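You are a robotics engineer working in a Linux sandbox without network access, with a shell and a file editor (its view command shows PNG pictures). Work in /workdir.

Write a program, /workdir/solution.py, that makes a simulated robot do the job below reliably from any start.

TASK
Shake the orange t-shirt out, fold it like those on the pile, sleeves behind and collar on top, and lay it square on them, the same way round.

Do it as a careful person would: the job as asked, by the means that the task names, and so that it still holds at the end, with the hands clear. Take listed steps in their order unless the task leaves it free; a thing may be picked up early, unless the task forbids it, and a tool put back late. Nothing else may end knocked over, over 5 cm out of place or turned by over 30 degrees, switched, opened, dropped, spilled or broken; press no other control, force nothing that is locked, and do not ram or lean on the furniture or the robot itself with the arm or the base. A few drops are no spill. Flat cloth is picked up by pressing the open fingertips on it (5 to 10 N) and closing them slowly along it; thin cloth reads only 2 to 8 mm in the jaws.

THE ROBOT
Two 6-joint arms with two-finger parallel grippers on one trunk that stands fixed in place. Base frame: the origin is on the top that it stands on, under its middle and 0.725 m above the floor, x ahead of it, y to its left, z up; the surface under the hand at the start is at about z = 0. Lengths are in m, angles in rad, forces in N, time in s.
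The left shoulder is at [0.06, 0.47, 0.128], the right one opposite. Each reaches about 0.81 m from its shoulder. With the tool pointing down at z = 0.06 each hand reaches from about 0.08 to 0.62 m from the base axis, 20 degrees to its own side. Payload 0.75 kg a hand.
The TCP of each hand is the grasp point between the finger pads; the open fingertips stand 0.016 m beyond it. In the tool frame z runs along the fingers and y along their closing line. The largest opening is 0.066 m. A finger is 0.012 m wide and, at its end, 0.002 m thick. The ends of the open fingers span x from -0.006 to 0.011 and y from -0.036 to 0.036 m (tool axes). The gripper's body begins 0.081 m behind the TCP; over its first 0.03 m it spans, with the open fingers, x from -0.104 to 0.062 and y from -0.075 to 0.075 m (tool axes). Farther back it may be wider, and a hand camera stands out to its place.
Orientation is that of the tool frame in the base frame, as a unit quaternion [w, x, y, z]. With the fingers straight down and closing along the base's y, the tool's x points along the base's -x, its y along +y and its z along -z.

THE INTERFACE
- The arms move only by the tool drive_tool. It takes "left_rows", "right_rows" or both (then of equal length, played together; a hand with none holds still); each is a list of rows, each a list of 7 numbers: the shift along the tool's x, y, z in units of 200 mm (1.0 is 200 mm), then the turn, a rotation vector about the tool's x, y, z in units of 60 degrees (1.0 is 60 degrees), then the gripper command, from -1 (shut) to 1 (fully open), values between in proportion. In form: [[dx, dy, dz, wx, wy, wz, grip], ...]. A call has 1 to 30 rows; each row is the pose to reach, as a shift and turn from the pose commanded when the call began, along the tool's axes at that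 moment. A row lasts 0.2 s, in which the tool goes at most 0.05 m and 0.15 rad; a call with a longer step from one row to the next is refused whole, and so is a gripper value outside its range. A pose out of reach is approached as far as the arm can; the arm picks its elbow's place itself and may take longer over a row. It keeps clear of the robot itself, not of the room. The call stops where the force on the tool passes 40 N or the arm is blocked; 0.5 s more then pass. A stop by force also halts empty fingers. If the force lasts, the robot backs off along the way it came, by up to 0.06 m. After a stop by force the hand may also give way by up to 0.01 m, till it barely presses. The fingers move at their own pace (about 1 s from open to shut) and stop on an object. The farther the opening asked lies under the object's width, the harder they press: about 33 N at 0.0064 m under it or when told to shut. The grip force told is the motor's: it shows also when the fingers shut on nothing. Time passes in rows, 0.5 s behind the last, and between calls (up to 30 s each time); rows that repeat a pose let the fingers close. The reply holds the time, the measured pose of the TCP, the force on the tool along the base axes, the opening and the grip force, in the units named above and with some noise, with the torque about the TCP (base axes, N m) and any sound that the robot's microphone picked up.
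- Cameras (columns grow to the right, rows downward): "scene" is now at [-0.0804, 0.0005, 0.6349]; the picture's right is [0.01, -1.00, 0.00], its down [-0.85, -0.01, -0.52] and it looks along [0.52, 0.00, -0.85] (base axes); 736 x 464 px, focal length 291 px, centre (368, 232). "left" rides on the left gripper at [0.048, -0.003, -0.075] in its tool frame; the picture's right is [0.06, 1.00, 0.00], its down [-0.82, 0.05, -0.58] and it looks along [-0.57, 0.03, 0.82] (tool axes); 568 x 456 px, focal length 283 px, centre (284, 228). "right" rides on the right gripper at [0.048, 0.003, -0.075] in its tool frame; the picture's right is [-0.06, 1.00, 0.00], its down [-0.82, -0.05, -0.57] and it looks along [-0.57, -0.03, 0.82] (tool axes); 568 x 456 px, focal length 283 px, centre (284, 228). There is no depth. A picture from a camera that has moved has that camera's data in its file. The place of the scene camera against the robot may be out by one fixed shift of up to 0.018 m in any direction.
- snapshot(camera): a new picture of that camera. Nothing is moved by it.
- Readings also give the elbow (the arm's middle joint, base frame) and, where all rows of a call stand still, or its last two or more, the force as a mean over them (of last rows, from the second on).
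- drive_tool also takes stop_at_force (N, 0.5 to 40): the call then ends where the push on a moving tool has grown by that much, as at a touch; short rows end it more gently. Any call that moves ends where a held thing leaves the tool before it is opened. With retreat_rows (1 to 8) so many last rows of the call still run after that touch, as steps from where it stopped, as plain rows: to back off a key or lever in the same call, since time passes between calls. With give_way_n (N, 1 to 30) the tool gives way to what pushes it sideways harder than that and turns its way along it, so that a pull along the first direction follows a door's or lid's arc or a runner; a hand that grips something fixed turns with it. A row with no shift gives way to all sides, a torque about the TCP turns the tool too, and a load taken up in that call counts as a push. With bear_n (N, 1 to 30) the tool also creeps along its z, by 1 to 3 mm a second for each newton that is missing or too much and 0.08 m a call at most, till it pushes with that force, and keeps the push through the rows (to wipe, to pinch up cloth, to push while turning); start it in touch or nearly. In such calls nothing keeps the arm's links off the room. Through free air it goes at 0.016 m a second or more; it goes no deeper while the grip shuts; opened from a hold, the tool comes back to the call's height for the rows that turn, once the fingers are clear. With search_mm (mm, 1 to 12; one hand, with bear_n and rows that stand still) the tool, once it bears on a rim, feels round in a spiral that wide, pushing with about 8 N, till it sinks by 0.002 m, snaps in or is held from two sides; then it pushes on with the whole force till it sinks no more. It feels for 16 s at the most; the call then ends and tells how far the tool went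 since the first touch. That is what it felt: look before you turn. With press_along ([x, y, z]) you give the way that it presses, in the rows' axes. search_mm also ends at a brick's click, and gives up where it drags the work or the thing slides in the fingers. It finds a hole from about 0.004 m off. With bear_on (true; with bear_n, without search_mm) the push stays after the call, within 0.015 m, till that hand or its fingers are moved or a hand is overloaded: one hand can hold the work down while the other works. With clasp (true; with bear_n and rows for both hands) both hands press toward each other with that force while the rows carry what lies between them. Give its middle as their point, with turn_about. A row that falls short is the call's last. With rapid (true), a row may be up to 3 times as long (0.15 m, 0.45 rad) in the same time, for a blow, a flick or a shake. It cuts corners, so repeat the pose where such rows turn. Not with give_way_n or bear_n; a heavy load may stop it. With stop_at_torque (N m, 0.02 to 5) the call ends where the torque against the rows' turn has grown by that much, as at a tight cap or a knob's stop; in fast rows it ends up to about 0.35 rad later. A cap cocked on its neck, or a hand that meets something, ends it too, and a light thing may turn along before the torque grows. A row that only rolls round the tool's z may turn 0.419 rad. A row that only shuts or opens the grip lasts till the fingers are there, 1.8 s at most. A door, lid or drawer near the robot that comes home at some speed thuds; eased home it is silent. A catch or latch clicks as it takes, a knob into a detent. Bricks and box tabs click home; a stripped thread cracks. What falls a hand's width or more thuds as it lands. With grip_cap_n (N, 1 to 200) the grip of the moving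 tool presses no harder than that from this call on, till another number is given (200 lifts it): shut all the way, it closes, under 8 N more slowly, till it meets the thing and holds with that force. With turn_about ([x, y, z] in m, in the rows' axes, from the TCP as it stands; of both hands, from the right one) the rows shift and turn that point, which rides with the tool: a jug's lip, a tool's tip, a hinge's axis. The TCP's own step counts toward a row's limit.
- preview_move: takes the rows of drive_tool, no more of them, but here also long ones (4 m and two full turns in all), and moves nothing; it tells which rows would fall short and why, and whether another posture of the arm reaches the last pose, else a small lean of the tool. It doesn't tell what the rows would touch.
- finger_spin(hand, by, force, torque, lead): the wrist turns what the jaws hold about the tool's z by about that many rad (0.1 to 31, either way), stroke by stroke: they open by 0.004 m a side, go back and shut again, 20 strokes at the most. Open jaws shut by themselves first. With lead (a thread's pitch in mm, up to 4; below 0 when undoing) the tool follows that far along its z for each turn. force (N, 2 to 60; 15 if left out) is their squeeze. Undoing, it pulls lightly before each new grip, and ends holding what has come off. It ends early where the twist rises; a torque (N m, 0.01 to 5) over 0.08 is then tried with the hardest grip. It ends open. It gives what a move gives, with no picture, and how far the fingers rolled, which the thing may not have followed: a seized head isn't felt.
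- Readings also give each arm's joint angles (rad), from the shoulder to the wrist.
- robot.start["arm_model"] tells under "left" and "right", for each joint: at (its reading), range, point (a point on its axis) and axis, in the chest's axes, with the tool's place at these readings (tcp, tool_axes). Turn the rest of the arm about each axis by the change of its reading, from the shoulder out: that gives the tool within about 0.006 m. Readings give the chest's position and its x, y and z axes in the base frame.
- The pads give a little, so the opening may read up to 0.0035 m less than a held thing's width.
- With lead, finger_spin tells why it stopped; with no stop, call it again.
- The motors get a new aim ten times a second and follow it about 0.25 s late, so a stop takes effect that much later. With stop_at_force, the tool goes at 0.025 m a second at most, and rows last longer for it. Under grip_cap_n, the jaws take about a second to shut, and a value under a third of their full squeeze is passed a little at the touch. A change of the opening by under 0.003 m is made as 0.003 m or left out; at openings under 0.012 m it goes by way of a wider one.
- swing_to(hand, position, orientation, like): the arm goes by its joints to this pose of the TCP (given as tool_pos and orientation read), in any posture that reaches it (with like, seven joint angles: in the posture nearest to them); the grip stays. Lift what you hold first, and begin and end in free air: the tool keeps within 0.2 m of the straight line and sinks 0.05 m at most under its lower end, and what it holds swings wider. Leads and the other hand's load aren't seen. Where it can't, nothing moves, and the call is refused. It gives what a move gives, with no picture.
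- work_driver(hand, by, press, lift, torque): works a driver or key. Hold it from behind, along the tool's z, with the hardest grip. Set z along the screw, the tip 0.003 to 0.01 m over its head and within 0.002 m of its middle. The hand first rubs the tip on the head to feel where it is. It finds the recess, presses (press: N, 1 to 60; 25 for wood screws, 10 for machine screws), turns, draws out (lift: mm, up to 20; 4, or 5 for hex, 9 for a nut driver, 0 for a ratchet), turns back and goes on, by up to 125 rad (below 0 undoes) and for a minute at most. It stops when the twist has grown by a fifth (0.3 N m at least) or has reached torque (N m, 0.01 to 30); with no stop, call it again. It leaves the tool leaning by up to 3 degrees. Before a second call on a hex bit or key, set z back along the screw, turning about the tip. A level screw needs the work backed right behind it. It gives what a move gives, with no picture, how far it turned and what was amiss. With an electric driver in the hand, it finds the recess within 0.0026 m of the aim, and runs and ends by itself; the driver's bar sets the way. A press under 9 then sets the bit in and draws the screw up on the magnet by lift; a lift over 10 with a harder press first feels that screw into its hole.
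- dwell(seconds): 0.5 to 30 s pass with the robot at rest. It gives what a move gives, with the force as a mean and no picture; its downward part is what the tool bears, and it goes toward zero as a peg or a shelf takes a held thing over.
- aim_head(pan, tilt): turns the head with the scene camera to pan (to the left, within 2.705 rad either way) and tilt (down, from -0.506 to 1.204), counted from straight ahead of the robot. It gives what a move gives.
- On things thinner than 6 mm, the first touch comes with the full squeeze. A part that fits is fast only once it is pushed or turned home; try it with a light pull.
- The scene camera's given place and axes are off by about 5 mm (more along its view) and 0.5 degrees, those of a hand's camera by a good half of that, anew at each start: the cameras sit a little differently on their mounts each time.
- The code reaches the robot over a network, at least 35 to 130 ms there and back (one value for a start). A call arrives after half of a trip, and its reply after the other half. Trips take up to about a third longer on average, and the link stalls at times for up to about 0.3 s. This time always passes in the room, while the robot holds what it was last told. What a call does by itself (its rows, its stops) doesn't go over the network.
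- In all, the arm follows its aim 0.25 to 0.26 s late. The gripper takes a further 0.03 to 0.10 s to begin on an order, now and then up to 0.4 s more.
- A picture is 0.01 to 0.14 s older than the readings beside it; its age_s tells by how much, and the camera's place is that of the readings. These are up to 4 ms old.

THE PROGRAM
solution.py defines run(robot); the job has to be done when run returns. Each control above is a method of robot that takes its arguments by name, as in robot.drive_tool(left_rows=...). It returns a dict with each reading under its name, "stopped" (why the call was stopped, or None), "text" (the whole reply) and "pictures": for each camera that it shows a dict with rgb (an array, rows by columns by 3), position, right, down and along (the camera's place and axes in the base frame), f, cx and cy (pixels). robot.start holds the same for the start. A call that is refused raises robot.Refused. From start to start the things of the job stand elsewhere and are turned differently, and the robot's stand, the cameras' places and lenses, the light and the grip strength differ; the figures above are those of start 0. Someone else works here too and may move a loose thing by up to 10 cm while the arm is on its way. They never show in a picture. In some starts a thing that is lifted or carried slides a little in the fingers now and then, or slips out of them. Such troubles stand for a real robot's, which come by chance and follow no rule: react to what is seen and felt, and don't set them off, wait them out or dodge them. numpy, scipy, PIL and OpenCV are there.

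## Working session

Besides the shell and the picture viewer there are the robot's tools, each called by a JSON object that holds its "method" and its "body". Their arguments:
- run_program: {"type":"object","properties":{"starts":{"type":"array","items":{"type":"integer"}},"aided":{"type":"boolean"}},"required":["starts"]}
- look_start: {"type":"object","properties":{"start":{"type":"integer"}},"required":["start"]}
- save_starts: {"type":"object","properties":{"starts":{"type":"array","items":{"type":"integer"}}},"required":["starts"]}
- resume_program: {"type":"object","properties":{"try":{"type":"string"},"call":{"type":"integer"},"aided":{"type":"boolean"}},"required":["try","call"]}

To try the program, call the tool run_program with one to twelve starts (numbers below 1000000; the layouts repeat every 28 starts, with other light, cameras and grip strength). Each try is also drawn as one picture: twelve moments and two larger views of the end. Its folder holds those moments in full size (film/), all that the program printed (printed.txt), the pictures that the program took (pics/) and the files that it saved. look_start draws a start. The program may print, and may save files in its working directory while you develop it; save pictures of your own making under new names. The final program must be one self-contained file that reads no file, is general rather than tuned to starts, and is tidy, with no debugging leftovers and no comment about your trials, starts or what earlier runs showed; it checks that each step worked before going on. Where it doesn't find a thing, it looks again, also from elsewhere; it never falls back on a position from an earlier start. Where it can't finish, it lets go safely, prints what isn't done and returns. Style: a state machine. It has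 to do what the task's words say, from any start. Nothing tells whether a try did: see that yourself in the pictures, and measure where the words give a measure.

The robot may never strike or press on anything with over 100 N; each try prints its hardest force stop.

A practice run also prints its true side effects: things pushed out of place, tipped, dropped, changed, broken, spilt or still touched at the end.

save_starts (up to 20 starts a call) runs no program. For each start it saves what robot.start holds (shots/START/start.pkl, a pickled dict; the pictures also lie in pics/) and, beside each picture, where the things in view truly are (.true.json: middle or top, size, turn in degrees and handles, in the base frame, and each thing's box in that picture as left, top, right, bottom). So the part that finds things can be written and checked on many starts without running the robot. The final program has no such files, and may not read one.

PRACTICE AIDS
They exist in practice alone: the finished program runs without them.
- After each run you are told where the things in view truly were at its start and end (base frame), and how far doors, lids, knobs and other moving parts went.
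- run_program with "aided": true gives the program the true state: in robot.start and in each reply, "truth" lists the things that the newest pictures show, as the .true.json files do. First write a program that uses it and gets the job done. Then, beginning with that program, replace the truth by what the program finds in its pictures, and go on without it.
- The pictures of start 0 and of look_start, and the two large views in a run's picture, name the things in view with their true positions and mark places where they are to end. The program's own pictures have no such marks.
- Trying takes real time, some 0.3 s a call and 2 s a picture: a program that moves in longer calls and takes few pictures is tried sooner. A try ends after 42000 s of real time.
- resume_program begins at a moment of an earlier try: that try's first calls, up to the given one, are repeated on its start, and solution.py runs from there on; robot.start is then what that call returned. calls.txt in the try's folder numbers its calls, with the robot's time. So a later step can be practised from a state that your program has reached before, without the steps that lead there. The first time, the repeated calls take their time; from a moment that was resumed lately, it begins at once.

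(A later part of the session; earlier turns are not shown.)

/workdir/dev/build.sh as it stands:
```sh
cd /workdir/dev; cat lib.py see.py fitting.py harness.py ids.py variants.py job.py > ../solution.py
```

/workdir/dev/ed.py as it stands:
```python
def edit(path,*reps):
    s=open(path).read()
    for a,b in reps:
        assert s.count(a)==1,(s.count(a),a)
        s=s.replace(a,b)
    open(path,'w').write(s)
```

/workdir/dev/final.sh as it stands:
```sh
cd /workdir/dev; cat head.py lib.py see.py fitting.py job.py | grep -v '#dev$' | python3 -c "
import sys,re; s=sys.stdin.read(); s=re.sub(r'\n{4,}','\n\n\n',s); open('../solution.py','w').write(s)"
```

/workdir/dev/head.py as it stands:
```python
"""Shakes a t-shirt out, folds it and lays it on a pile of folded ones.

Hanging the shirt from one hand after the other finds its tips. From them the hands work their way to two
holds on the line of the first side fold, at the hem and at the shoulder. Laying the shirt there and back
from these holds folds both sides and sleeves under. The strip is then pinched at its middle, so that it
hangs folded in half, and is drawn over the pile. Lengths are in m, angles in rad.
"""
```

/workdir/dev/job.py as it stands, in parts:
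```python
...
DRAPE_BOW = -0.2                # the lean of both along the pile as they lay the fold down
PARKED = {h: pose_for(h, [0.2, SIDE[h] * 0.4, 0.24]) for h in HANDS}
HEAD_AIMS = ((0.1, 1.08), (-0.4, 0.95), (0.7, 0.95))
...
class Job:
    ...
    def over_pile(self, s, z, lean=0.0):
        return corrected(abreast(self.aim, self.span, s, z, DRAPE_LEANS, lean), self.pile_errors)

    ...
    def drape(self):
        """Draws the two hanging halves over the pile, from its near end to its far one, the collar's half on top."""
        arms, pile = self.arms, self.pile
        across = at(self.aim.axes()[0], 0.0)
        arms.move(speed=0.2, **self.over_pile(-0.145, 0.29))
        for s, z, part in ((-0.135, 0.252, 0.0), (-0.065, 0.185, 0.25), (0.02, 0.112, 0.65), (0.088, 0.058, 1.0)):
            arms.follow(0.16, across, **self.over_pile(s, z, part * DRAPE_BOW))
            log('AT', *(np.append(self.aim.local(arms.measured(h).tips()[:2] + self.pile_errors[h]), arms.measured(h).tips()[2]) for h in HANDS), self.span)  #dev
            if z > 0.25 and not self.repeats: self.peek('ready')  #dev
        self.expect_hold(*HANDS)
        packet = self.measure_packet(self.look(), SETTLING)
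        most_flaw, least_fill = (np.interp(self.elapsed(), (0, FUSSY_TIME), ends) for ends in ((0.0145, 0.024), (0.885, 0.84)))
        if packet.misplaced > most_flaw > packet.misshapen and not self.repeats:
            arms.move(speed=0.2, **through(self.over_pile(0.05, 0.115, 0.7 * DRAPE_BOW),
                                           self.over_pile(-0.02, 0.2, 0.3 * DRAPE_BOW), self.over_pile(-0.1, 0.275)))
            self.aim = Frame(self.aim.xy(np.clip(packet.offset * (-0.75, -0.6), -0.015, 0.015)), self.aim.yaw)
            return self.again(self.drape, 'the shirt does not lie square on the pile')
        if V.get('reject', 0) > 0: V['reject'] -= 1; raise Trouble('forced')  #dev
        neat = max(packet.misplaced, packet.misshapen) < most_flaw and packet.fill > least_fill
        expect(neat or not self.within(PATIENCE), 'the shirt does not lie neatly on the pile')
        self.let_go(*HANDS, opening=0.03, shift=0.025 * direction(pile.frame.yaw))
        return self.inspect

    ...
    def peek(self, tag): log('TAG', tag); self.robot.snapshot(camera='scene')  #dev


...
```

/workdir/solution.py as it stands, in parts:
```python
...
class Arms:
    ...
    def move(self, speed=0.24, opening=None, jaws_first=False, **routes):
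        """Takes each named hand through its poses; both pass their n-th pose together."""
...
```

{"method": "run_program", "body": {"starts": [153,158], "aided": true}}

```text
start 153: the program ran to its end; ended at 28 s after 25 calls; force stops 0; side effects: none; picture: runs/040_start153/film.png
truly, at the start (base frame, m): orange t-shirt middle [0.141, 0.257, 0.03], its own corners (two of the hem, then the upper outer ends) [[0.171, 0.278, 0.002], [0.211, 0.236, 0.002], [0.193, 0.273, 0.023], [0.12, 0.23, 0.001]], the middle of its top edge [0.171, 0.192, 0.003], 21% lying open
truly, at the end (base frame, m): orange t-shirt middle [0.141, 0.257, 0.03], its own corners (two of the hem, then the upper outer ends) [[0.171, 0.278, 0.002], [0.211, 0.236, 0.002], [0.193, 0.273, 0.023], [0.12, 0.23, 0.001]], the middle of its top edge [0.171, 0.192, 0.003], 21% lying open; folded teal t-shirt middle [0.48, -0.06, 0.031], turned 136.0 degrees; folded blue t-shirt middle [0.484, -0.061, 0.01], turned 134.0 degrees
mid 0
  -0.160 0.295 [-2, 1, -12] [-1, 0, -2] R-L [1, -1, 10] lag [11, 2]
  -0.150 0.275 [1, -1, -8] [0, 1, 4] R-L [0, 2, 12] lag [4, -2]
  -0.135 0.252 [1, 2, -5] [2, -1, 1] R-L [1, -3, 6] lag [2, -3]
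  -0.100 0.219 [-1, 2, 6] [0, -1, -5] R-L [1, -3, -11] lag [6, 3]
  -0.065 0.185 [3, 0, -5] [0, -1, -1] R-L [-2, -1, 5] lag [18, 3]
  -0.022 0.148 [0, 2, -2] [1, 0, 2] R-L [1, -2, 3] lag [17, 1]
  0.020 0.112 [-1, 1, -1] [0, 0, 2] R-L [1, -1, 3] lag [15, -2]
  0.054 0.085 [-1, -1, 12] [1, 0, -2] R-L [2, 0, -13] lag [1, -1]
  0.088 0.060 [0, 1, 2] [2, -4, -9] R-L [2, -5, -11] lag [-1, 5]
mid 1
  -0.160 0.295 [-1, -1, -11] [-2, 6, -7] R-L [-1, 6, 4] lag [10, 7]
  -0.150 0.275 [1, 0, 3] [-1, -1, -1] R-L [-2, 0, -4] lag [8, 6]
  -0.135 0.252 [1, 1, 10] [0, -3, 8] R-L [-1, -4, -2] lag [2, -3]
  -0.100 0.219 [1, 1, 11] [3, -2, -5] R-L [2, -3, -15] lag [2, 2]
  -0.065 0.185 [0, 1, -5] [0, -1, -1] R-L [-1, -2, 4] lag [18, 3]
  -0.022 0.148 [0, 2, -2] [1, 1, 1] R-L [1, -1, 3] lag [16, 1]
  0.020 0.112 [-1, 1, 1] [2, 0, 2] R-L [3, -1, 1] lag [13, -2]
  0.054 0.085 [-1, 1, 12] [1, -3, -5] R-L [2, -3, -17] lag [-1, 2]
  0.088 0.060 [-1, -1, 0] [2, -2, -9] R-L [3, -1, -10] lag [-1, 6]

start 158: the program ran to its end; ended at 29 s after 25 calls; force stops 0; side effects: none; picture: runs/040_start158/film.png
truly, at the start (base frame, m): orange t-shirt middle [0.226, 0.144, 0.03], its own corners (two of the hem, then the upper outer ends) [[0.257, 0.164, 0.002], [0.297, 0.122, 0.002], [0.279, 0.159, 0.023], [0.206, 0.117, 0.001]], the middle of its top edge [0.256, 0.078, 0.003], 21% lying open
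truly, at the end (base frame, m): orange t-shirt middle [0.226, 0.144, 0.03], its own corners (two of the hem, then the upper outer ends) [[0.257, 0.164, 0.002], [0.297, 0.122, 0.002], [0.279, 0.159, 0.023], [0.206, 0.117, 0.001]], the middle of its top edge [0.256, 0.078, 0.003], 21% lying open; folded teal t-shirt middle [0.481, -0.128, 0.031], turned 136.0 degrees; folded blue t-shirt middle [0.484, -0.13, 0.01], turned 133.0 degrees
mid 0
  -0.160 0.295 [-2, -1, -16] [-1, 4, -6] R-L [1, 6, 11] lag [13, 6]
  -0.150 0.275 [0, -2, 0] [0, -1, 2] R-L [0, 1, 2] lag [11, 3]
  -0.135 0.252 [-1, 1, -5] [4, -2, 4] R-L [5, -3, 8] lag [15, -1]
  -0.100 0.219 [-3, 2, -2] [1, -3, -5] R-L [4, -5, -3] lag [13, 4]
  -0.065 0.185 [-2, 2, -5] [1, 0, -2] R-L [3, -2, 3] lag [1, 6]
  -0.022 0.148 [0, 3, -3] [0, 0, -1] R-L [0, -3, 1] lag [0, 6]
  0.020 0.112 [0, 1, -9] [1, -1, 0] R-L [1, -2, 9] lag [21, 6]
  0.054 0.085 [-2, 0, -3] [2, 1, -2] R-L [4, 0, 1] lag [21, 6]
  0.088 0.060 [1, 0, 0] [4, -4, -1] R-L [2, -4, 0] lag [-2, 6]
mid 1
  -0.160 0.295 [-1, 4, 1] [-2, 3, -5] R-L [-1, -1, -7] lag [-4, 5]
  -0.150 0.275 [-3, -3, 11] [-1, -3, 1] R-L [2, 0, -10] lag [-17, 3]
  -0.135 0.252 [-1, 0, 5] [4, -2, 6] R-L [4, -2, 0] lag [-21, -3]
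  -0.100 0.219 [0, 0, 5] [3, -2, -5] R-L [4, -2, -10] lag [-23, 3]
  -0.065 0.185 [-2, 1, 3] [1, 0, 0] R-L [3, 0, -3] lag [-23, 3]
  -0.022 0.148 [2, 1, 5] [2, -2, -1] R-L [-1, -3, -6] lag [0, 3]
  0.020 0.112 [-1, 0, -7] [2, -2, -2] R-L [2, -2, 5] lag [19, 4]
  0.054 0.085 [-4, 0, -4] [1, -1, -1] R-L [5, -1, 3] lag [20, 5]
  0.088 0.060 [-2, -3, 0] [4, -1, -1] R-L [6, 2, -1] lag [-3, 4]
```

```bash
cd /workdir/dev; python3 - <<'E'
from ed import edit
edit('job.py',("""        arms.move(speed=0.2, **self.over_pile(-0.145, 0.29))
        for s, z, part in ((-0.135, 0.252, 0.0), (-0.065, 0.185, 0.25), (0.02, 0.112, 0.65), (0.088, 0.058, 1.0)):
""","""        arms.move(speed=0.2, **self.over_pile(-0.16, 0.295))
        for s, z, part in DRAPE_PATH:
"""),
("""            if z > 0.25 and not self.repeats: self.peek('ready')  #dev
""","""            if z == 0.252 and not self.repeats: self.peek('ready')  #dev
"""),
("""PARKED = {h""","""# The way of the fold over the pile: the place along it, the height, and the part of the bow.
DRAPE_PATH = ((-0.15, 0.275, 0.0), (-0.135, 0.252, 0.0), (-0.1, 0.219, 0.12), (-0.065, 0.185, 0.25),
              (-0.022, 0.148, 0.45), (0.02, 0.112, 0.65), (0.054, 0.085, 0.83), (0.088, 0.06, 1.0))
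PARKED = {h"""))
E
sh build.sh; python3 dry.py 0 1 2>&1 | tail -20; for f in lib see fitting job; do cp $f.py ${f}_041.py; done; sh final.sh; python3 -m py_compile ../solution.py; grep -n "peek\|V\.\|#dev\|log(" ../solution.py; cp ../solution.py solution_041.py
```

```text
===== 0
  call 61 {'right pitchmax': 0.04} {'left': [0.26, 0.2, 0.38], 'right': [0.08, -0.13, 0.38]}
  call 75 {'hands': 0.023} {'left': [0.19, 0.03, 0.09], 'right': [0.27, -0.01, 0.09]}
  call 76 {'hands': 0.023} {'left': [0.19, 0.03, 0.03], 'right': [0.27, -0.01, 0.03]}
  call 77 {'hands': 0.025} {'left': [0.19, 0.03, 0.02], 'right': [0.27, -0.02, 0.02]}
The shirt is shaken out, folded and laid on the pile.
       end 112
===== 1
  call 4 {'right wall': 0.009} {'left': [0.15, 0.13, 0.13], 'right': [0.2, -0.4, 0.24]}
  call 61 {'right pitchmax': 0.04} {'left': [0.26, 0.2, 0.38], 'right': [0.08, -0.13, 0.39]}
  call 75 {'hands': 0.023} {'left': [0.19, 0.03, 0.09], 'right': [0.27, -0.01, 0.09]}
  call 76 {'hands': 0.023} {'left': [0.19, 0.03, 0.03], 'right': [0.27, -0.01, 0.03]}
  call 77 {'hands': 0.025} {'left': [0.19, 0.03, 0.02], 'right': [0.27, -0.02, 0.02]}
The shirt is shaken out, folded and laid on the pile.
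       end 112
316:        self.shade = np.log(r + 0.01)
402:    shade = np.log(cv2.GaussianBlur(picture['rgb'].astype(np.float32).mean(2), (0, 0), 0.6) + 10)
```

{"method": "run_program", "body": {"starts": [164,165,166,167,168,169,170,171,172,173,174,175]}}

```text
start 164: the program ran to its end; ended at 676 s after 355 calls; force stops 0; side effects: none; picture: runs/041_start164/film.png
truly, at the start (base frame, m): orange t-shirt middle [0.124, 0.169, 0.03], its own corners (two of the hem, then the upper outer ends) [[0.155, 0.19, 0.002], [0.195, 0.147, 0.002], [0.177, 0.185, 0.023], [0.104, 0.142, 0.001]], the middle of its top edge [0.155, 0.104, 0.003], 21% lying open
truly, at the end (base frame, m): orange t-shirt middle [0.479, -0.054, 0.054], its own corners (two of the hem, then the upper outer ends) [[0.446, -0.165, 0.046], [0.372, -0.103, 0.051], [0.48, -0.121, 0.056], [0.455, -0.103, 0.048]], the middle of its top edge [0.406, -0.135, 0.044], 28% lying open
drape: the shirt does not lie neatly on the pile
drape: the shirt does not lie neatly on the pile
fold_sides: the sides are not folded evenly; once more
fold_sides: the sides are not folded evenly; once more
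take_strip: the sides are not folded neatly
fold_sides: the sides are not folded evenly; once more
The shirt is shaken out, folded and laid on the pile.

start 165: the program ran to its end; ended at 520 s after 284 calls; force stops 0; side effects: none; picture: runs/041_start165/film.png
truly, at the start (base frame, m): orange t-shirt middle [0.138, 0.167, 0.03], its own corners (two of the hem, then the upper outer ends) [[0.171, 0.182, 0.002], [0.203, 0.133, 0.002], [0.192, 0.173, 0.023], [0.113, 0.144, 0.001]], the middle of its top edge [0.156, 0.098, 0.003], 21% lying open
truly, at the end (base frame, m): orange t-shirt middle [0.472, -0.054, 0.057], its own corners (two of the hem, then the upper outer ends) [[0.442, -0.159, 0.046], [0.359, -0.094, 0.05], [0.441, -0.117, 0.057], [0.443, -0.092, 0.053]], the middle of its top edge [0.393, -0.113, 0.043], 28% lying open
drape: the shirt does not lie neatly on the pile
take_hem: no corner of the hem lies flat
drape: the shirt does not lie neatly on the pile
fold_sides: the sides are not folded evenly; once more
The shirt is shaken out, folded and laid on the pile.

start 166: the program ran to its end; ended at 151 s after 87 calls; force stops 0; side effects: none; picture: runs/041_start166/film.png
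truly, at the start (base frame, m): orange t-shirt middle [0.125, 0.132, 0.03], its own corners (two of the hem, then the upper outer ends) [[0.16, 0.141, 0.002], [0.184, 0.087, 0.002], [0.179, 0.129, 0.023], [0.096, 0.114, 0.001]], the middle of its top edge [0.131, 0.061, 0.003], 21% lying open
truly, at the end (base frame, m): orange t-shirt middle [0.472, -0.124, 0.055], its own corners (two of the hem, then the upper outer ends) [[0.438, -0.226, 0.046], [0.361, -0.148, 0.045], [0.448, -0.192, 0.061], [0.439, -0.154, 0.05]], the middle of its top edge [0.394, -0.197, 0.043], 28% lying open; folded teal t-shirt middle [0.48, -0.131, 0.031], turned 136.0 degrees
The shirt is shaken out, folded and laid on the pile.

start 167: the program ran to its end; ended at 327 s after 179 calls; force stops 0; side effects: none; picture: runs/041_start167/film.png
truly, at the start (base frame, m): orange t-shirt middle [0.193, 0.195, 0.03], its own corners (two of the hem, then the upper outer ends) [[0.23, 0.198, 0.002], [0.244, 0.141, 0.002], [0.246, 0.182, 0.023], [0.162, 0.181, 0.001]], the middle of its top edge [0.187, 0.123, 0.003], 21% lying open
truly, at the end (base frame, m): orange t-shirt middle [0.474, -0.124, 0.055], its own corners (two of the hem, then the upper outer ends) [[0.454, -0.25, 0.046], [0.358, -0.155, 0.048], [0.461, -0.196, 0.061], [0.442, -0.151, 0.052]], the middle of its top edge [0.387, -0.191, 0.043], 28% lying open; folded teal t-shirt middle [0.48, -0.131, 0.031], turned 136.0 degrees
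fold_sides: the sides are not folded evenly; once more
drape: the shirt does not lie neatly on the pile
The shirt is shaken out, folded and laid on the pile.

start 168: the program ran to its end; ended at 575 s after 303 calls; force stops 0; side effects: none; picture: runs/041_start168/film.png
truly, at the start (base frame, m): orange t-shirt middle [0.147, 0.124, 0.03], its own corners (two of the hem, then the upper outer ends) [[0.174, 0.148, 0.002], [0.219, 0.11, 0.002], [0.197, 0.145, 0.023], [0.129, 0.094, 0.001]], the middle of its top edge [0.184, 0.062, 0.003], 21% lying open
truly, at the end (base frame, m): orange t-shirt middle [0.474, -0.129, 0.054], its own corners (two of the hem, then the upper outer ends) [[0.431, -0.224, 0.047], [0.372, -0.155, 0.058], [0.454, -0.191, 0.057], [0.426, -0.162, 0.047]], the middle of its top edge [0.401, -0.213, 0.041], 28% lying open; folded teal t-shirt middle [0.48, -0.131, 0.031], turned 136.0 degrees
drape: the shirt does not lie neatly on the pile
take_hem: no corner of the hem lies flat
take_strip: the sides are not folded neatly
take_hem: no corner of the hem lies flat
The shirt is shaken out, folded and laid on the pile.

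start 169: the program ran to its end; ended at 182 s after 104 calls; force stops 0; side effects: none; picture: runs/041_start169/film.png
truly, at the start (base frame, m): orange t-shirt middle [0.129, 0.221, 0.03], its own corners (two of the hem, then the upper outer ends) [[0.161, 0.238, 0.002], [0.197, 0.191, 0.002], [0.182, 0.231, 0.023], [0.105, 0.196, 0.001]], the middle of its top edge [0.152, 0.152, 0.003], 21% lying open
truly, at the end (base frame, m): orange t-shirt middle [0.48, -0.052, 0.055], its own corners (two of the hem, then the upper outer ends) [[0.454, -0.161, 0.047], [0.363, -0.078, 0.046], [0.469, -0.111, 0.057], [0.449, -0.084, 0.057]], the middle of its top edge [0.403, -0.123, 0.043], 28% lying open
The shirt is shaken out, folded and laid on the pile.

start 170: the program ran to its end; ended at 277 s after 148 calls; force stops 0; side effects: none; picture: runs/041_start170/film.png
truly, at the start (base frame, m): orange t-shirt middle [0.116, 0.174, 0.03], its own corners (two of the hem, then the upper outer ends) [[0.144, 0.197, 0.002], [0.188, 0.158, 0.002], [0.166, 0.194, 0.023], [0.097, 0.145, 0.001]], the middle of its top edge [0.151, 0.112, 0.003], 21% lying open
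truly, at the end (base frame, m): orange t-shirt middle [0.478, -0.131, 0.055], its own corners (two of the hem, then the upper outer ends) [[0.448, -0.229, 0.047], [0.401, -0.178, 0.049], [0.467, -0.209, 0.065], [0.432, -0.156, 0.052]], the middle of its top edge [0.414, -0.213, 0.043], 28% lying open; folded teal t-shirt middle [0.48, -0.131, 0.031], turned 136.0 degrees
lay_by_diagonal: stopped in row 4 (left hand): the held thing left the tool; the commanded pose is now the measured one
fold_sides: the sides are not folded evenly; once more
The shirt is shaken out, folded and laid on the pile.

start 171: the program ran to its end; ended at 302 s after 167 calls; force stops 0; side effects: none; picture: runs/041_start171/film.png
truly, at the start (base frame, m): orange t-shirt middle [0.11, 0.153, 0.03], its own corners (two of the hem, then the upper outer ends) [[0.143, 0.17, 0.002], [0.178, 0.123, 0.002], [0.164, 0.162, 0.023], [0.087, 0.129, 0.001]], the middle of its top edge [0.132, 0.085, 0.003], 21% lying open
truly, at the end (base frame, m): orange t-shirt middle [0.476, -0.124, 0.055], its own corners (two of the hem, then the upper outer ends) [[0.444, -0.228, 0.046], [0.379, -0.169, 0.046], [0.448, -0.196, 0.052], [0.456, -0.151, 0.047]], the middle of its top edge [0.408, -0.207, 0.043], 28% lying open; folded teal t-shirt middle [0.48, -0.131, 0.031], turned 136.0 degrees
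drape: the shirt does not lie neatly on the pile
The shirt is shaken out, folded and laid on the pile.

start 172: the program ran to its end; ended at 321 s after 183 calls; force stops 0; side effects: none; picture: runs/041_start172/film.png
truly, at the start (base frame, m): orange t-shirt middle [0.207, 0.193, 0.03], its own corners (two of the hem, then the upper outer ends) [[0.237, 0.215, 0.002], [0.278, 0.173, 0.002], [0.259, 0.21, 0.023], [0.187, 0.165, 0.001]], the middle of its top edge [0.239, 0.129, 0.003], 21% lying open
truly, at the end (base frame, m): orange t-shirt middle [0.475, -0.127, 0.056], its own corners (two of the hem, then the upper outer ends) [[0.442, -0.222, 0.048], [0.346, -0.148, 0.048], [0.453, -0.196, 0.066], [0.465, -0.196, 0.062]], the middle of its top edge [0.392, -0.199, 0.043], 28% lying open; folded teal t-shirt middle [0.48, -0.131, 0.031], turned 136.0 degrees
drape: the shirt does not lie neatly on the pile
The shirt is shaken out, folded and laid on the pile.

start 173: the program ran to its end; ended at 488 s after 263 calls; force stops 0; side effects: none; picture: runs/041_start173/film.png
truly, at the start (base frame, m): orange t-shirt middle [0.163, 0.157, 0.03], its own corners (two of the hem, then the upper outer ends) [[0.197, 0.17, 0.002], [0.227, 0.119, 0.002], [0.218, 0.16, 0.023], [0.137, 0.135, 0.001]], the middle of its top edge [0.178, 0.086, 0.003], 21% lying open
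truly, at the end (base frame, m): orange t-shirt middle [0.488, -0.066, 0.055], its own corners (two of the hem, then the upper outer ends) [[0.475, -0.192, 0.049], [0.402, -0.12, 0.046], [0.463, -0.148, 0.051], [0.435, -0.089, 0.06]], the middle of its top edge [0.403, -0.131, 0.045], 28% lying open
take_right_sleeve: the right hand holds nothing
take_hem: no corner of the hem lies flat
fold_sides: the sides are not folded evenly; once more
drape: the shirt does not lie neatly on the pile
fold_sides: the sides are not folded evenly; once more
fold_sides: the sides are not folded evenly; once more
drape: the shirt does not lie square on the pile; once more
The shirt is shaken out, folded and laid on the pile.

start 174: the program ran to its end; ended at 315 s after 179 calls; force stops 0; side effects: none; picture: runs/041_start174/film.png
truly, at the start (base frame, m): orange t-shirt middle [0.111, 0.254, 0.03], its own corners (two of the hem, then the upper outer ends) [[0.145, 0.269, 0.002], [0.178, 0.22, 0.002], [0.166, 0.26, 0.023], [0.087, 0.231, 0.001]], the middle of its top edge [0.13, 0.184, 0.003], 21% lying open
truly, at the end (base frame, m): orange t-shirt middle [0.449, -0.088, 0.056], its own corners (two of the hem, then the upper outer ends) [[0.412, -0.191, 0.046], [0.338, -0.134, 0.052], [0.441, -0.156, 0.065], [0.42, -0.112, 0.051]], the middle of its top edge [0.375, -0.159, 0.043], 27% lying open; folded teal t-shirt middle [0.445, -0.095, 0.031], turned 136.0 degrees
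drape: the shirt does not lie neatly on the pile
fold_sides: the sides are not folded evenly; once more
fold_sides: the sides are not folded evenly; once more
The shirt is shaken out, folded and laid on the pile.

start 175: the program ran to its end; ended at 492 s after 264 calls; force stops 0; side effects: none; picture: runs/041_start175/film.png
truly, at the start (base frame, m): orange t-shirt middle [0.164, 0.262, 0.03], its own corners (two of the hem, then the upper outer ends) [[0.201, 0.265, 0.002], [0.215, 0.208, 0.002], [0.217, 0.249, 0.023], [0.133, 0.248, 0.001]], the middle of its top edge [0.158, 0.19, 0.003], 21% lying open
truly, at the end (base frame, m): orange t-shirt middle [0.477, -0.058, 0.055], its own corners (two of the hem, then the upper outer ends) [[0.455, -0.181, 0.048], [0.369, -0.058, 0.045], [0.426, -0.135, 0.046], [0.439, -0.093, 0.047]], the middle of its top edge [0.421, -0.153, 0.043], 29% lying open
spread: stopped in row 7 (left hand): the held thing left the tool; the commanded pose is now the measured one
drape: the shirt does not lie neatly on the pile
drape: the shirt does not lie neatly on the pile
The shirt is shaken out, folded and laid on the pile.
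```

```bash
cd /workdir/dev; cat replay.py tr.py tg.py; ls /workdir/runs | grep 041; ls /workdir/shots | tr '\n' ' '
```

```text
"""replay.py run [starts]: feeds an unaided try's pictures to the logging build of that version; writes tags.pkl and log.txt"""
import sys,os,glob,pickle,re,numpy as np,io,contextlib
sys.path.insert(0,'/workdir/dev')
from fake import Fake
from util import loadpic
run_=sys.argv[1]; ver=os.environ.get('VER',run_)
src=''.join(open(f'/workdir/dev/{f}').read() for f in ('head.py',f'lib_{ver}.py',f'see_{ver}.py',f'fitting_{ver}.py',f'job_{ver}.py'))
src=src.replace("def peek(self, tag): log('TAG', tag); self.robot.snapshot(camera='scene')","def peek(self, tag): pass").replace('robot = dev_start(robot)','pass')
SS=[int(a) for a in sys.argv[2].split(',')] if len(sys.argv)>2 else sorted(int(d.split('start')[1]) for d in glob.glob(f'/workdir/runs/{run_}_start*'))
for s in SS:
    d=f'/workdir/runs/{run_}_start{s}'; files=sorted(f for f in glob.glob(d+'/pics/*.png') if not os.path.basename(f).startswith('000'))
    times=[float(l.split()[1]) for l in open(d+'/calls.txt') if 'snapshot' in l]
    L=open(d+'/log.txt','w'); tags=[]; cur={'state':'','k':0}
    def log(*a):
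        if a[0]=='STATE': cur.update(state=a[1],k=0)
        if a[0] not in('AT','PINCH','GAPS'): print(*[np.round(x,3) if isinstance(x,(np.ndarray,float,np.floating)) else x for x in a],file=L)
    G={'log':log,'V':{}}; exec(src,G)
    class F(Fake):
        i=0
        def snapshot(f,camera):
            if f.i>=len(files): raise SystemExit
            fn=files[f.i]; assert camera in os.path.basename(fn),(fn,camera,cur)
            f.clock=times[f.i]; f.i+=1; tag=cur['state']+(str(cur['k']) if cur['k'] else ''); cur['k']+=1
            tags.append((tag,fn)); log('  LOOK',tag,os.path.basename(fn),f.clock)
            r=f.rep(); r['pictures']={camera:loadpic(fn)}; return r
    out=io.StringIO()
    try:
        with contextlib.redirect_stdout(out): G['run'](F(s if os.path.exists(f'/workdir/shots/{s}') else s%28))
    except (SystemExit,AssertionError) as e: print(s,'out of step',e)
    mine=[l for l in out.getvalue().splitlines() if not l.startswith('  call')]
    print(s,'same' if mine==open(d+'/printed.txt').read().splitlines() else ('differs',mine),len(tags),len(files))
    L.close(); pickle.dump(tags,open(d+'/tags.pkl','wb'))
import sys,re,numpy as np,math
# paste-free: numbers from the run reply
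T={152:([0.521,-0.088],[[0.488,-0.193],[0.423,-0.132]],[0.45,-0.162],(0.51,-0.103)),
153:([0.492,-0.05],[[0.449,-0.137],[0.381,-0.079]],[0.428,-0.138],(0.48,-0.06)),
154:([0.487,-0.12],[[0.452,-0.238],[0.399,-0.149]],[0.423,-0.206],(0.48,-0.131)),
155:([0.487,-0.125],[[0.453,-0.236],[0.399,-0.17]],[0.412,-0.203],(0.48,-0.131)),
156:([0.481,-0.129],[[0.448,-0.238],[0.368,-0.173]],[0.413,-0.207],(0.48,-0.131)),
157:([0.482,-0.116],[[0.451,-0.208],[0.402,-0.14]],[0.419,-0.203],(0.48,-0.131)),
158:([0.482,-0.129],[[0.45,-0.216],[0.391,-0.152]],[0.405,-0.207],(0.48,-0.131)),
159:([0.492,-0.052],[[0.447,-0.157],[0.389,-0.095]],[0.41,-0.114],(0.48,-0.06)),
160:([0.484,-0.122],[[0.447,-0.208],[0.368,-0.136]],[0.424,-0.212],(0.48,-0.131)),
161:([0.484,-0.054],[[0.438,-0.14],[0.365,-0.08]],[0.399,-0.116],(0.48,-0.06)),
162:([0.486,-0.12],[[0.452,-0.197],[0.374,-0.156]],[0.414,-0.194],(0.48,-0.131)),
163:([0.488,-0.132],[[0.445,-0.231],[0.361,-0.165]],[0.41,-0.196],(0.48,-0.131))}
a=math.radians(46); A=np.array([[math.sin(a),-math.cos(a)],[math.cos(a),math.sin(a)]])
for s,(m,h,n,p) in T.items():
    f=lambda x:(1e3*(A@(np.array(x)-p))).round().astype(int).tolist()
    print(s,'middle',f(m),'hem',f(h[0]),f(h[1]),'neck',f(n))
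"""tg.py run tagregex kind [starts]"""
import pickle
from judge import *
run,tag,kind=sys.argv[1:4]; ims=[]
for s in ([int(a) for a in sys.argv[4].split(',')] if len(sys.argv)>4 else starts(run)):
    fs,load=scenes(run,s); pile=None
    for t,f in pickle.load(open(f'/workdir/runs/{run}_start{s}/tags.pkl','rb')):
        if 'scene' not in f: continue
        if t in('survey','check_strip') and kind=='pile': pile=S['find_pile'](S['View'](load(f))) or pile
        if not re.fullmatch(tag,t): continue
        p=load(f); res=float(os.environ.get('RES',.0013))
        if kind=='pile': c=pile.frame.origin; yaw=pile.frame.yaw; z=.056; box=((-.16,.16),(-.16,.17)); r=(.0945,.1145)
        elif kind=='strip': c=np.array([.234,-.004]); yaw=math.radians(62); z=.008; box=((-.15,.15),(-.28,.26)); r=(.081,.22)
        else: c=np.array([.25,.05]); yaw=0; z=.004; box=((-.36,.36),(-.25,.3)); r=None
        im,A=rect(p,c,yaw,z,box,res); q=lambda t,s_:(int((t-box[0][0])/res),int((box[1][1]-s_)/res))
        if r: cv2.rectangle(im,q(-r[0],r[1]),q(r[0],-r[1]),(255,255,0),1)
        cv2.putText(im,f'{s} {t[:7]} {os.path.basename(f)[:3]}',(4,16),0,.5,(255,0,255),2); ims.append(im)
grid(ims,int(os.environ.get('COLS',6)))
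041_start164
041_start165
041_start166
041_start167
041_start168
041_start169
041_start170
041_start171
041_start172
041_start173
041_start174
041_start175
0 1 10 11 12 13 14 15 152 153 154 155 156 157 158 159 16 160 161 162 163 17 18 19 2 20 21 22 23 24 25 26 27 3 4 5 500 501 502 503 504 505 506 507 508 509 510 511 512 513 514 515 516 517 518 519 6 7 8 9 
```

{"method": "save_starts", "body": {"starts": [164,165,166,167,168,169,170,171,172,173,174,175]}}

```text
shots/164: start.pkl, pics/000_scene.true.json, pics/000_right.true.json, pics/000_left.true.json
shots/165: start.pkl, pics/000_scene.true.json, pics/000_right.true.json, pics/000_left.true.json
shots/166: start.pkl, pics/000_scene.true.json, pics/000_right.true.json, pics/000_left.true.json
shots/167: start.pkl, pics/000_scene.true.json, pics/000_right.true.json, pics/000_left.true.json
shots/168: start.pkl, pics/000_scene.true.json, pics/000_right.true.json, pics/000_left.true.json
shots/169: start.pkl, pics/000_scene.true.json, pics/000_right.true.json, pics/000_left.true.json
shots/170: start.pkl, pics/000_scene.true.json, pics/000_right.true.json, pics/000_left.true.json
shots/171: start.pkl, pics/000_scene.true.json, pics/000_right.true.json, pics/000_left.true.json
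shots/172: start.pkl, pics/000_scene.true.json, pics/000_right.true.json, pics/000_left.true.json
shots/173: start.pkl, pics/000_scene.true.json, pics/000_right.true.json, pics/000_left.true.json
shots/174: start.pkl, pics/000_scene.true.json, pics/000_right.true.json, pics/000_left.true.json
shots/175: start.pkl, pics/000_scene.true.json, pics/000_right.true.json, pics/000_left.true.json
```

```bash
cd /workdir/dev; time python3 replay.py 041 2>&1 | cut -c1-250; RES=0.0008 python3 judge.py 041; cat > tr41.py <<'E'
import numpy as np,math
T={164:([0.479,-0.054],[[0.446,-0.165],[0.372,-0.103]],[0.406,-0.135],(0.48,-0.06)),
165:([0.472,-0.054],[[0.442,-0.159],[0.359,-0.094]],[0.393,-0.113],(0.48,-0.06)),
166:([0.472,-0.124],[[0.438,-0.226],[0.361,-0.148]],[0.394,-0.197],(0.48,-0.131)),
167:([0.474,-0.124],[[0.454,-0.25],[0.358,-0.155]],[0.387,-0.191],(0.48,-0.131)),
168:([0.474,-0.129],[[0.431,-0.224],[0.372,-0.155]],[0.401,-0.213],(0.48,-0.131)),
169:([0.48,-0.052],[[0.454,-0.161],[0.363,-0.078]],[0.403,-0.123],(0.48,-0.06)),
170:([0.478,-0.131],[[0.448,-0.229],[0.401,-0.178]],[0.414,-0.213],(0.48,-0.131)),
171:([0.476,-0.124],[[0.444,-0.228],[0.379,-0.169]],[0.408,-0.207],(0.48,-0.131)),
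172:([0.475,-0.127],[[0.442,-0.222],[0.346,-0.148]],[0.392,-0.199],(0.48,-0.131)),
173:([0.488,-0.066],[[0.475,-0.192],[0.402,-0.12]],[0.403,-0.131],(0.48,-0.06)),
174:([0.449,-0.088],[[0.412,-0.191],[0.338,-0.134]],[0.375,-0.159],(0.445,-0.095)),
175:([0.477,-0.058],[[0.455,-0.181],[0.369,-0.058]],[0.421,-0.153],(0.48,-0.06))}
a=math.radians(46); A=np.array([[math.sin(a),-math.cos(a)],[math.cos(a),math.sin(a)]])
for s,(m,h,n,p) in T.items():
    f=lambda x:(1e3*(A@(np.array(x)-p))).round().astype(int).tolist()
    print(s,'middle',f(m),'hem',f(h[0]),f(h[1]),'neck',f(n))
E
python3 tr41.py
```

```text
164 out of step ('/workdir/runs/041_start164/pics/329_left.png', 'scene', {'state': 'find_tips', 'k': 0})
164 ('differs', ['drape: the shirt does not lie neatly on the pile', 'drape: the shirt does not lie neatly on the pile', 'fold_sides: the sides are not folded evenly; once more', 'fold_sides: the sides are not folded evenly; once more', 'take_strip: 
165 out of step ('/workdir/runs/041_start165/pics/158_scene.png', 'left', {'state': 'take_hem', 'k': 1})
165 ('differs', ['drape: the shirt does not lie neatly on the pile', 'take_hem: no corner of the hem lies flat']) 32 65
166 same 21 21
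167 same 40 40
168 out of step ('/workdir/runs/041_start168/pics/170_left.png', 'scene', {'state': 'find_tips', 'k': 0})
168 ('differs', ['drape: the shirt does not lie neatly on the pile', 'take_hem: no corner of the hem lies flat', 'take_hem: no corner of the hem lies flat', 'find_tips: the right hand holds nothing']) 34 70
169 out of step ('/workdir/runs/041_start169/pics/066_left.png', 'scene', {'state': 'find_tips', 'k': 0})
169 ('differs', ['take_hem: no corner of the hem lies flat', 'find_tips: the right hand holds nothing', 'find_tips: the left hand holds nothing']) 13 25
170 out of step ('/workdir/runs/041_start170/pics/066_left.png', 'scene', {'state': 'find_tips', 'k': 0})
170 ('differs', ['take_hem: no corner of the hem lies flat', 'find_tips: the right hand holds nothing', 'find_tips: the left hand holds nothing']) 13 34
171 same 39 39
172 out of step ('/workdir/runs/041_start172/pics/065_left.png', 'scene', {'state': 'find_tips', 'k': 0})
172 ('differs', ['take_hem: no corner of the hem lies flat', 'find_tips: the right hand holds nothing', 'find_tips: the left hand holds nothing']) 13 43
173 out of step ('/workdir/runs/041_start173/pics/125_left.png', 'scene', {'state': 'pick_up', 'k': 0})
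173 ('differs', ['take_hem: no corner of the hem lies flat', 'find_tips: the right hand holds nothing', 'find_tips: the left hand holds nothing', 'find_tips: the right hand holds nothing', 'find_tips: the left hand holds nothing']) 22 56
174 same 41 41
175 out of step ('/workdir/runs/041_start175/pics/062_left.png', 'scene', {'state': 'find_tips', 'k': 0})
175 ('differs', ['take_hem: no corner of the hem lies flat', 'find_tips: the right hand holds nothing']) 11 59
164 pile [ 0.491 -0.055] 45.7 0.195 0.221 box [[-97, 90], [-116, 114]] neck 5 flaws 0.0077 0.0089 fill 0.934 crease 0.6
165 pile [ 0.485 -0.057] 44.9 0.195 0.219 box [[-113, 98], [-113, 105]] neck -25 flaws 0.0198 0.0174 fill 0.891 crease 0.0
166 pile [ 0.483 -0.131] 44.3 0.198 0.218 box [[-113, 98], [-116, 108]] neck -14 flaws 0.0145 0.0137 fill 0.911 crease 0.1
167 pile [ 0.485 -0.126] 45.2 0.194 0.218 box [[-107, 92], [-115, 106]] neck -14 flaws 0.0111 0.0062 fill 0.927 crease 0.6
168 pile [ 0.484 -0.131] 44.8 0.193 0.218 box [[-95, 87], [-121, 108]] neck 2 flaws 0.0090 0.0103 fill 0.925 crease 1.4
169 pile [ 0.483 -0.056] 45.2 0.195 0.219 box [[-105, 93], [-110, 114]] neck -14 flaws 0.0113 0.0085 fill 0.923 crease 1.2
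170 pile [ 0.484 -0.128] 45.2 0.195 0.217 box [[-91, 112], [-118, 110]] neck 7 flaws 0.0142 0.0073 fill 0.904 crease 0.4
171 pile [ 0.482 -0.132] 44.6 0.196 0.216 box [[-103, 98], [-112, 111]] neck -0 flaws 0.0050 0.0049 fill 0.940 crease 0.5
172 pile [ 0.481 -0.127] 44.9 0.195 0.217 box [[-106, 100], [-114, 111]] neck -13 flaws 0.0107 0.0110 fill 0.896 crease 0.6
173 pile [ 0.479 -0.063] 44.8 0.19 0.217 box [[-93, 109], [-110, 113]] neck -4 flaws 0.0138 0.0118 fill 0.914 crease 0.0
174 pile [ 0.447 -0.093] 45.2 0.191 0.217 box [[-99, 101], [-106, 113]] neck -5 flaws 0.0082 0.0082 fill 0.900 crease 0.3
175 pile [ 0.481 -0.059] 45.0 0.191 0.217 box [[-100, 107], [-121, 111]] neck 21 flaws 0.0168 0.0175 fill 0.892 crease 0.2
164 middle [-5, 4] hem [48, -99] [-48, -106] neck [-1, -105]
165 middle [-10, -1] hem [41, -98] [-63, -109] neck [-26, -99]
166 middle [-11, -1] hem [36, -98] [-74, -95] neck [-16, -107]
167 middle [-9, 1] hem [64, -104] [-71, -102] neck [-25, -108]
168 middle [-6, -3] hem [29, -101] [-61, -92] neck [0, -114]
169 middle [-6, 6] hem [51, -91] [-72, -94] neck [-12, -99]
170 middle [-1, -1] hem [45, -93] [-24, -89] neck [9, -105]
171 middle [-8, 2] hem [41, -95] [-46, -97] neck [1, -105]
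172 middle [-6, -1] hem [36, -92] [-85, -105] neck [-16, -110]
173 middle [10, 1] hem [88, -98] [-14, -97] neck [-6, -105]
174 middle [-2, 8] hem [43, -92] [-50, -102] neck [-6, -95]
175 middle [-4, -1] hem [66, -104] [-81, -76] neck [22, -108]
real	0m29.709s
user	0m28.089s
sys	0m2.106s
```

View /workdir/dev/o.png

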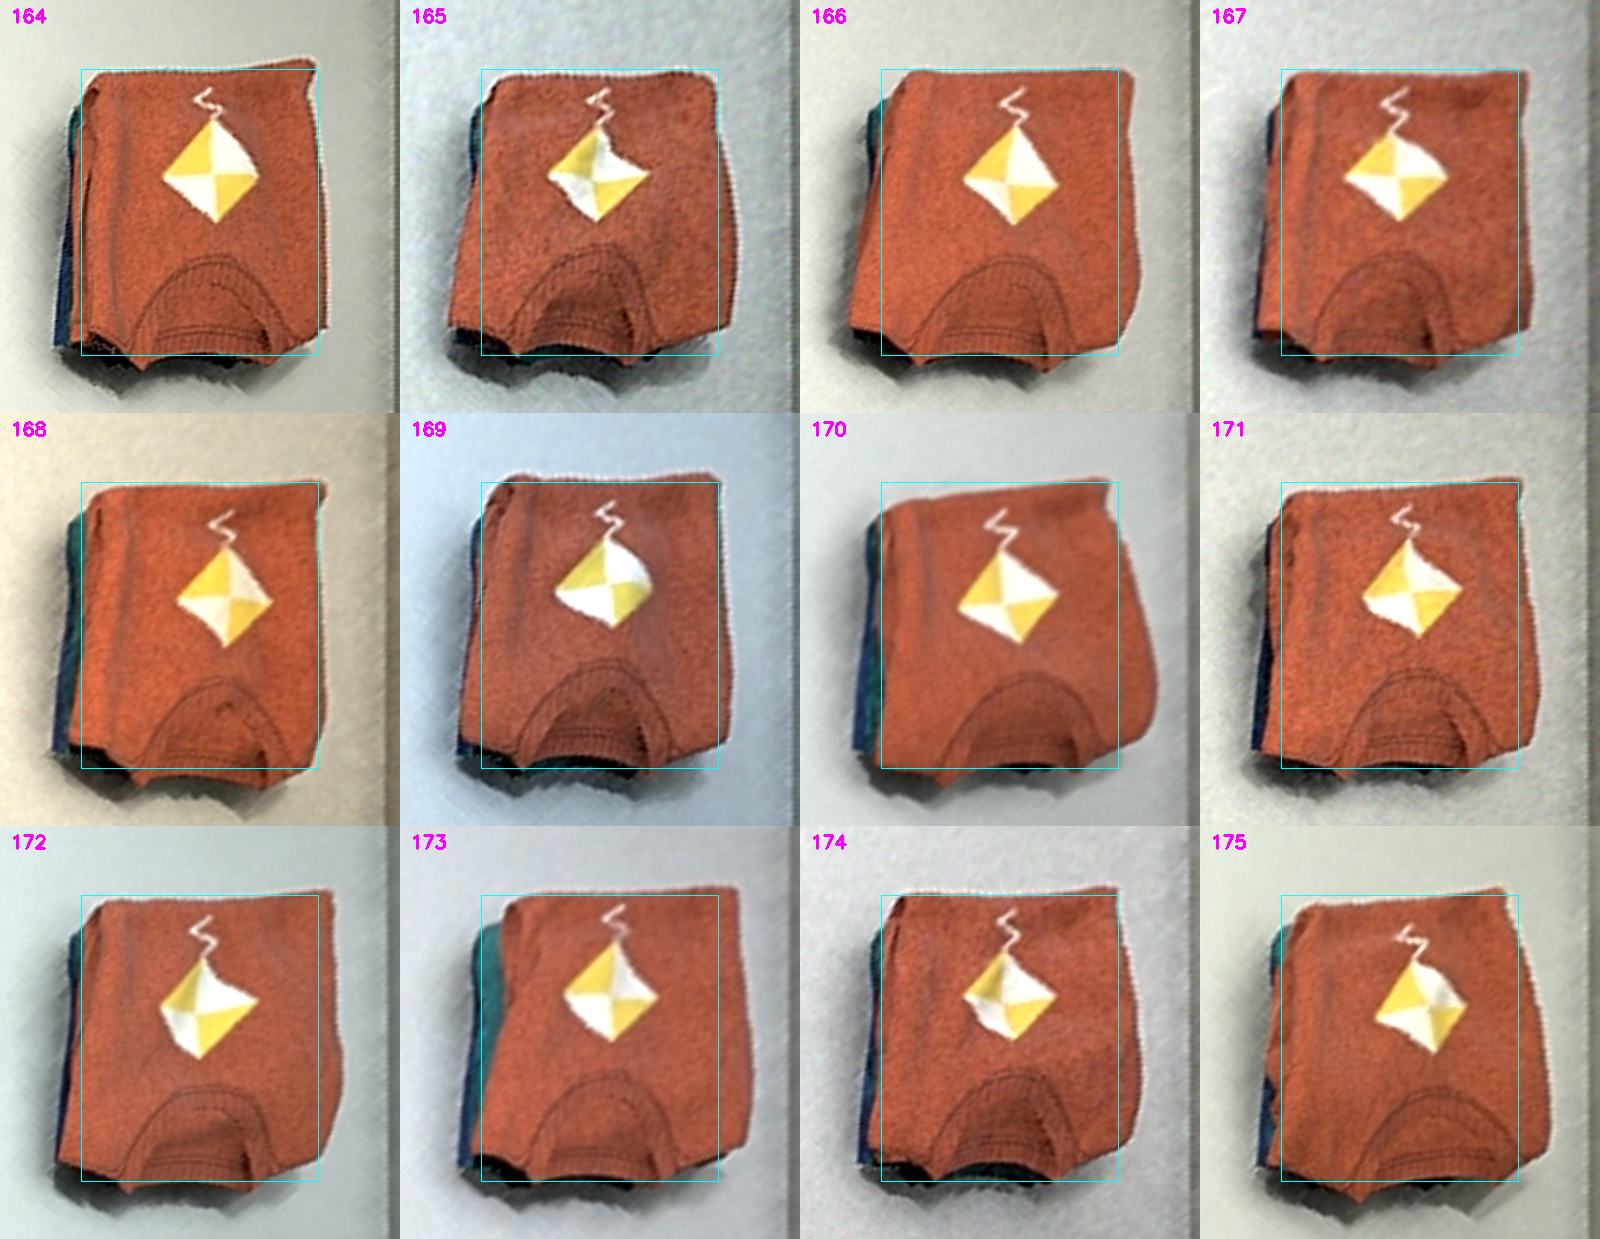

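```bash
cd /workdir/dev; cat /workdir/runs/041_start169/log.txt | head -50; ls /workdir/runs/041_start169/pics | grep png | tr '\n' ' '; cat fake.py; head -30 /workdir/runs/041_start169/calls.txt; ls /workdir/runs/041_start169
```

```text
STATE survey
  LOOK survey 002_scene.png 1.8
CAM [-0.003  0.     0.004]
PILE [ 0.483 -0.056] 45.235
STATE pick_up
  LOOK pick_up 003_scene.png 1.9
STATE find_tips
  LOOK find_tips 010_scene.png 11.2
LENGTH 0.415
  LOOK find_tips1 012_scene.png 13.4
STATE find_tips
  LOOK find_tips 020_scene.png 25.1
LENGTH 0.549
  LOOK find_tips1 022_scene.png 28.0
STATE spread
  LOOK spread 030_scene.png 39.9
SPREAD 0.077 0.333 0.0 0.787
STATE take_left_sleeve
  LOOK take_left_sleeve 032_scene.png 42.7
STATE lay_by_sleeves
STATE take_hem
  LOOK take_hem 040_scene.png 61.9
HEM 0.413 417.462 [ 0.443 -0.046]
TROUBLE no corner of the hem lies flat
STATE recover
STATE find_tips
  LOOK find_tips 042_scene.png 64.8
LENGTH 0.0
TROUBLE the right hand holds nothing
STATE recover
STATE pick_up
  LOOK pick_up 051_scene.png 77.8
STATE find_tips
  LOOK find_tips 053_scene.png 81.4
LENGTH 0.0
TROUBLE the left hand holds nothing
STATE recover
STATE pick_up
  LOOK pick_up 063_scene.png 100.1
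STATE find_tips
000_left.png 000_right.png 000_scene.png 002_scene.png 003_scene.png 010_scene.png 012_scene.png 020_scene.png 022_scene.png 030_scene.png 032_scene.png 040_scene.png 042_scene.png 051_scene.png 053_scene.png 063_scene.png 066_left.png 078_scene.png 080_scene.png 083_right.png 093_scene.png 095_scene.png 098_left.png 099_right.png 102_left.png 103_right.png 121_scene.png 123_scene.png """Dry-run robot: checks row limits, reach, joint limits and clearances."""
import numpy as np, pickle, math
from scipy.spatial.transform import Rotation as Rot
from kin import ik, SH
class Refused(Exception): pass
def spheres(h,p,R):
    M=R.as_matrix(); out=[]
    for loc,r in [((0,0,0),.015),((0,0,-.04),.03),((0,.045,-.1),.033),((0,-.045,-.1),.033),((-.078,0,-.12),.034),((.045,0,-.085),.022),((0,0,-.14),.04),((0,0,-.2),.04)]:
        out.append((p+M@np.array(loc),r))
    w=p-0.2*M[:,2]; d=w-SH[h]; rr=np.hypot(d[0],d[1]); D=min(np.linalg.norm(d),.605)
    up=np.arctan2(d[2],rr)+np.arccos((.306**2+D*D-.09)/(2*.306*D)); e=SH[h]+.306*np.array([np.cos(up)*d[0]/rr,np.cos(up)*d[1]/rr,np.sin(up)])
    for t in np.linspace(0,1,7): out.append((e+t*(w-e),.04))
    return np.array([o[0] for o in out]),np.array([o[1] for o in out])
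class Fake:
    Refused=Refused
    def __init__(s,sid=0,pics=None):
        s.start=pickle.load(open(f'/workdir/shots/{sid}/start.pkl','rb')); s.pics=pics; s.st=dict(s.start); s.clock=0; s.wall=.62; s.n=0
        s.p={h:np.array(s.start[h+'_tool_pos']) for h in SH}
        s.R={h:Rot.from_quat(np.roll(s.start[h+'_orientation'],-1)) for h in SH}
    def rep(s):
        s.n+=1
        for h in SH:
            s.st[h+'_tool_pos']=s.p[h].tolist(); s.st[h+'_orientation']=np.roll(s.R[h].as_quat(),1).tolist()
            s.st[h+'_force']=[0,0,0]; s.st[h+'_moment']=[0,0,0]
        s.st['clock']=round(s.clock,1); s.st['stopped']=None
        return dict(s.st)
    def aim_head(s,**k): s.clock+=1; return s.rep()
    def dwell(s,seconds): s.clock+=seconds; return s.rep()
    def snapshot(s,camera):
        r=s.rep()
        if s.pics: r['pictures']={camera:s.pics(camera)}
        return r
    def drive_tool(s,**k):
        hs=[h for h in SH if h+'_rows' in k]; n=len(k[hs[0]+'_rows']); assert n<=30
        p0=dict(s.p); R0=dict(s.R); m=3 if k.get('rapid') else 1; worst={}
        def note(key,val,lim):
            if val<lim: worst[key]=min(worst.get(key,9),round(float(val),3))
        for i in range(n):
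            for h in hs:
                r=np.array(k[h+'_rows'][i]); p=p0[h]+R0[h].apply(r[:3]*.2); R=R0[h]*Rot.from_rotvec(r[3:6]*np.pi/3)
                if np.linalg.norm(p-s.p[h])>.05*m+1e-9 or (R*s.R[h].inv()).magnitude()>.15*m+1e-9: raise Refused(f'row {i} {h}')
                s.p[h]=p; s.R[h]=R; s.st[h+'_width']=max(0.006,(r[6]+1)*.033)
                q=ik(h,p,R); note(h+' reach',.606-q['d'],.012)
                if 'q' in q:
                    note(h+' pitch',q['q'][4],.25); note(h+' pitchmax',2.19-q['q'][4],.05); note(h+' roll',3.0-abs(q['q'][5]),.2); note(h+' elbow',3.1-q['q'][2],.1)
            S={h:spheres(h,s.p[h],s.R[h]) for h in SH}
            note('hands',(np.linalg.norm(S['left'][0][:,None]-S['right'][0][None],axis=2)-S['left'][1][:,None]-S['right'][1][None]).min(),.025)
            for h in hs:
                c,r=S[h]
                note(h+' post',(np.hypot(c[:,0]+.08*np.clip(c[:,2]-.0,0,1)/.63*0.5,c[:,1])-r-.025).min(),.025)
                note(h+' wall',(s.wall-(c[:,0]-c[:,1])/2**.5-r).min(),.02)
                if hasattr(s,'pile'):
                    e=np.maximum(np.column_stack([abs(s.pile.local(c))-(.095,.115),c[:,2]-.042]),0); note(h+' pile',(np.linalg.norm(e,axis=1)-r)[1:].min(),.012)
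                note(h+' table',(c[2:,2]-r[2:]).min(),.015)
                b=np.linalg.norm(c[:8]-(SH[h]*[1,1,.4]),axis=1)-r[:8]-.1; note(h+' base',b.min(),.02)
        s.clock+=.2*n+.6
        if 'bear_n' in k:
            for h in hs: s.p[h]=s.p[h]-[0,0,.011]
        if worst: print('  call',s.n+1,worst,{h:np.round(s.p[h],2).tolist() for h in hs})
        return s.rep()
1 1.7 s aim_head
2 1.8 s snapshot
3 1.9 s snapshot
4 3.4 s drive_tool
5 4.4 s drive_tool
6 6.4 s drive_tool
7 9.0 s drive_tool
8 11.2 s drive_tool
9 11.2 s snapshot
10 13.4 s drive_tool
11 13.4 s snapshot
12 15.9 s drive_tool
13 16.9 s drive_tool
14 19.9 s drive_tool
15 22.6 s drive_tool
16 25.1 s drive_tool
17 25.1 s snapshot
18 27.9 s drive_tool
19 28.0 s snapshot
20 29.8 s drive_tool
21 30.8 s drive_tool
22 34.5 s drive_tool
23 37.5 s drive_tool
24 39.8 s drive_tool
25 39.9 s snapshot
26 42.6 s drive_tool
27 42.7 s snapshot
28 44.3 s drive_tool
29 45.2 s drive_tool
30 56.4 s drive_tool
calls.txt
film
film.png
log.txt
pics
printed.txt
solution.py
tags.pkl
```

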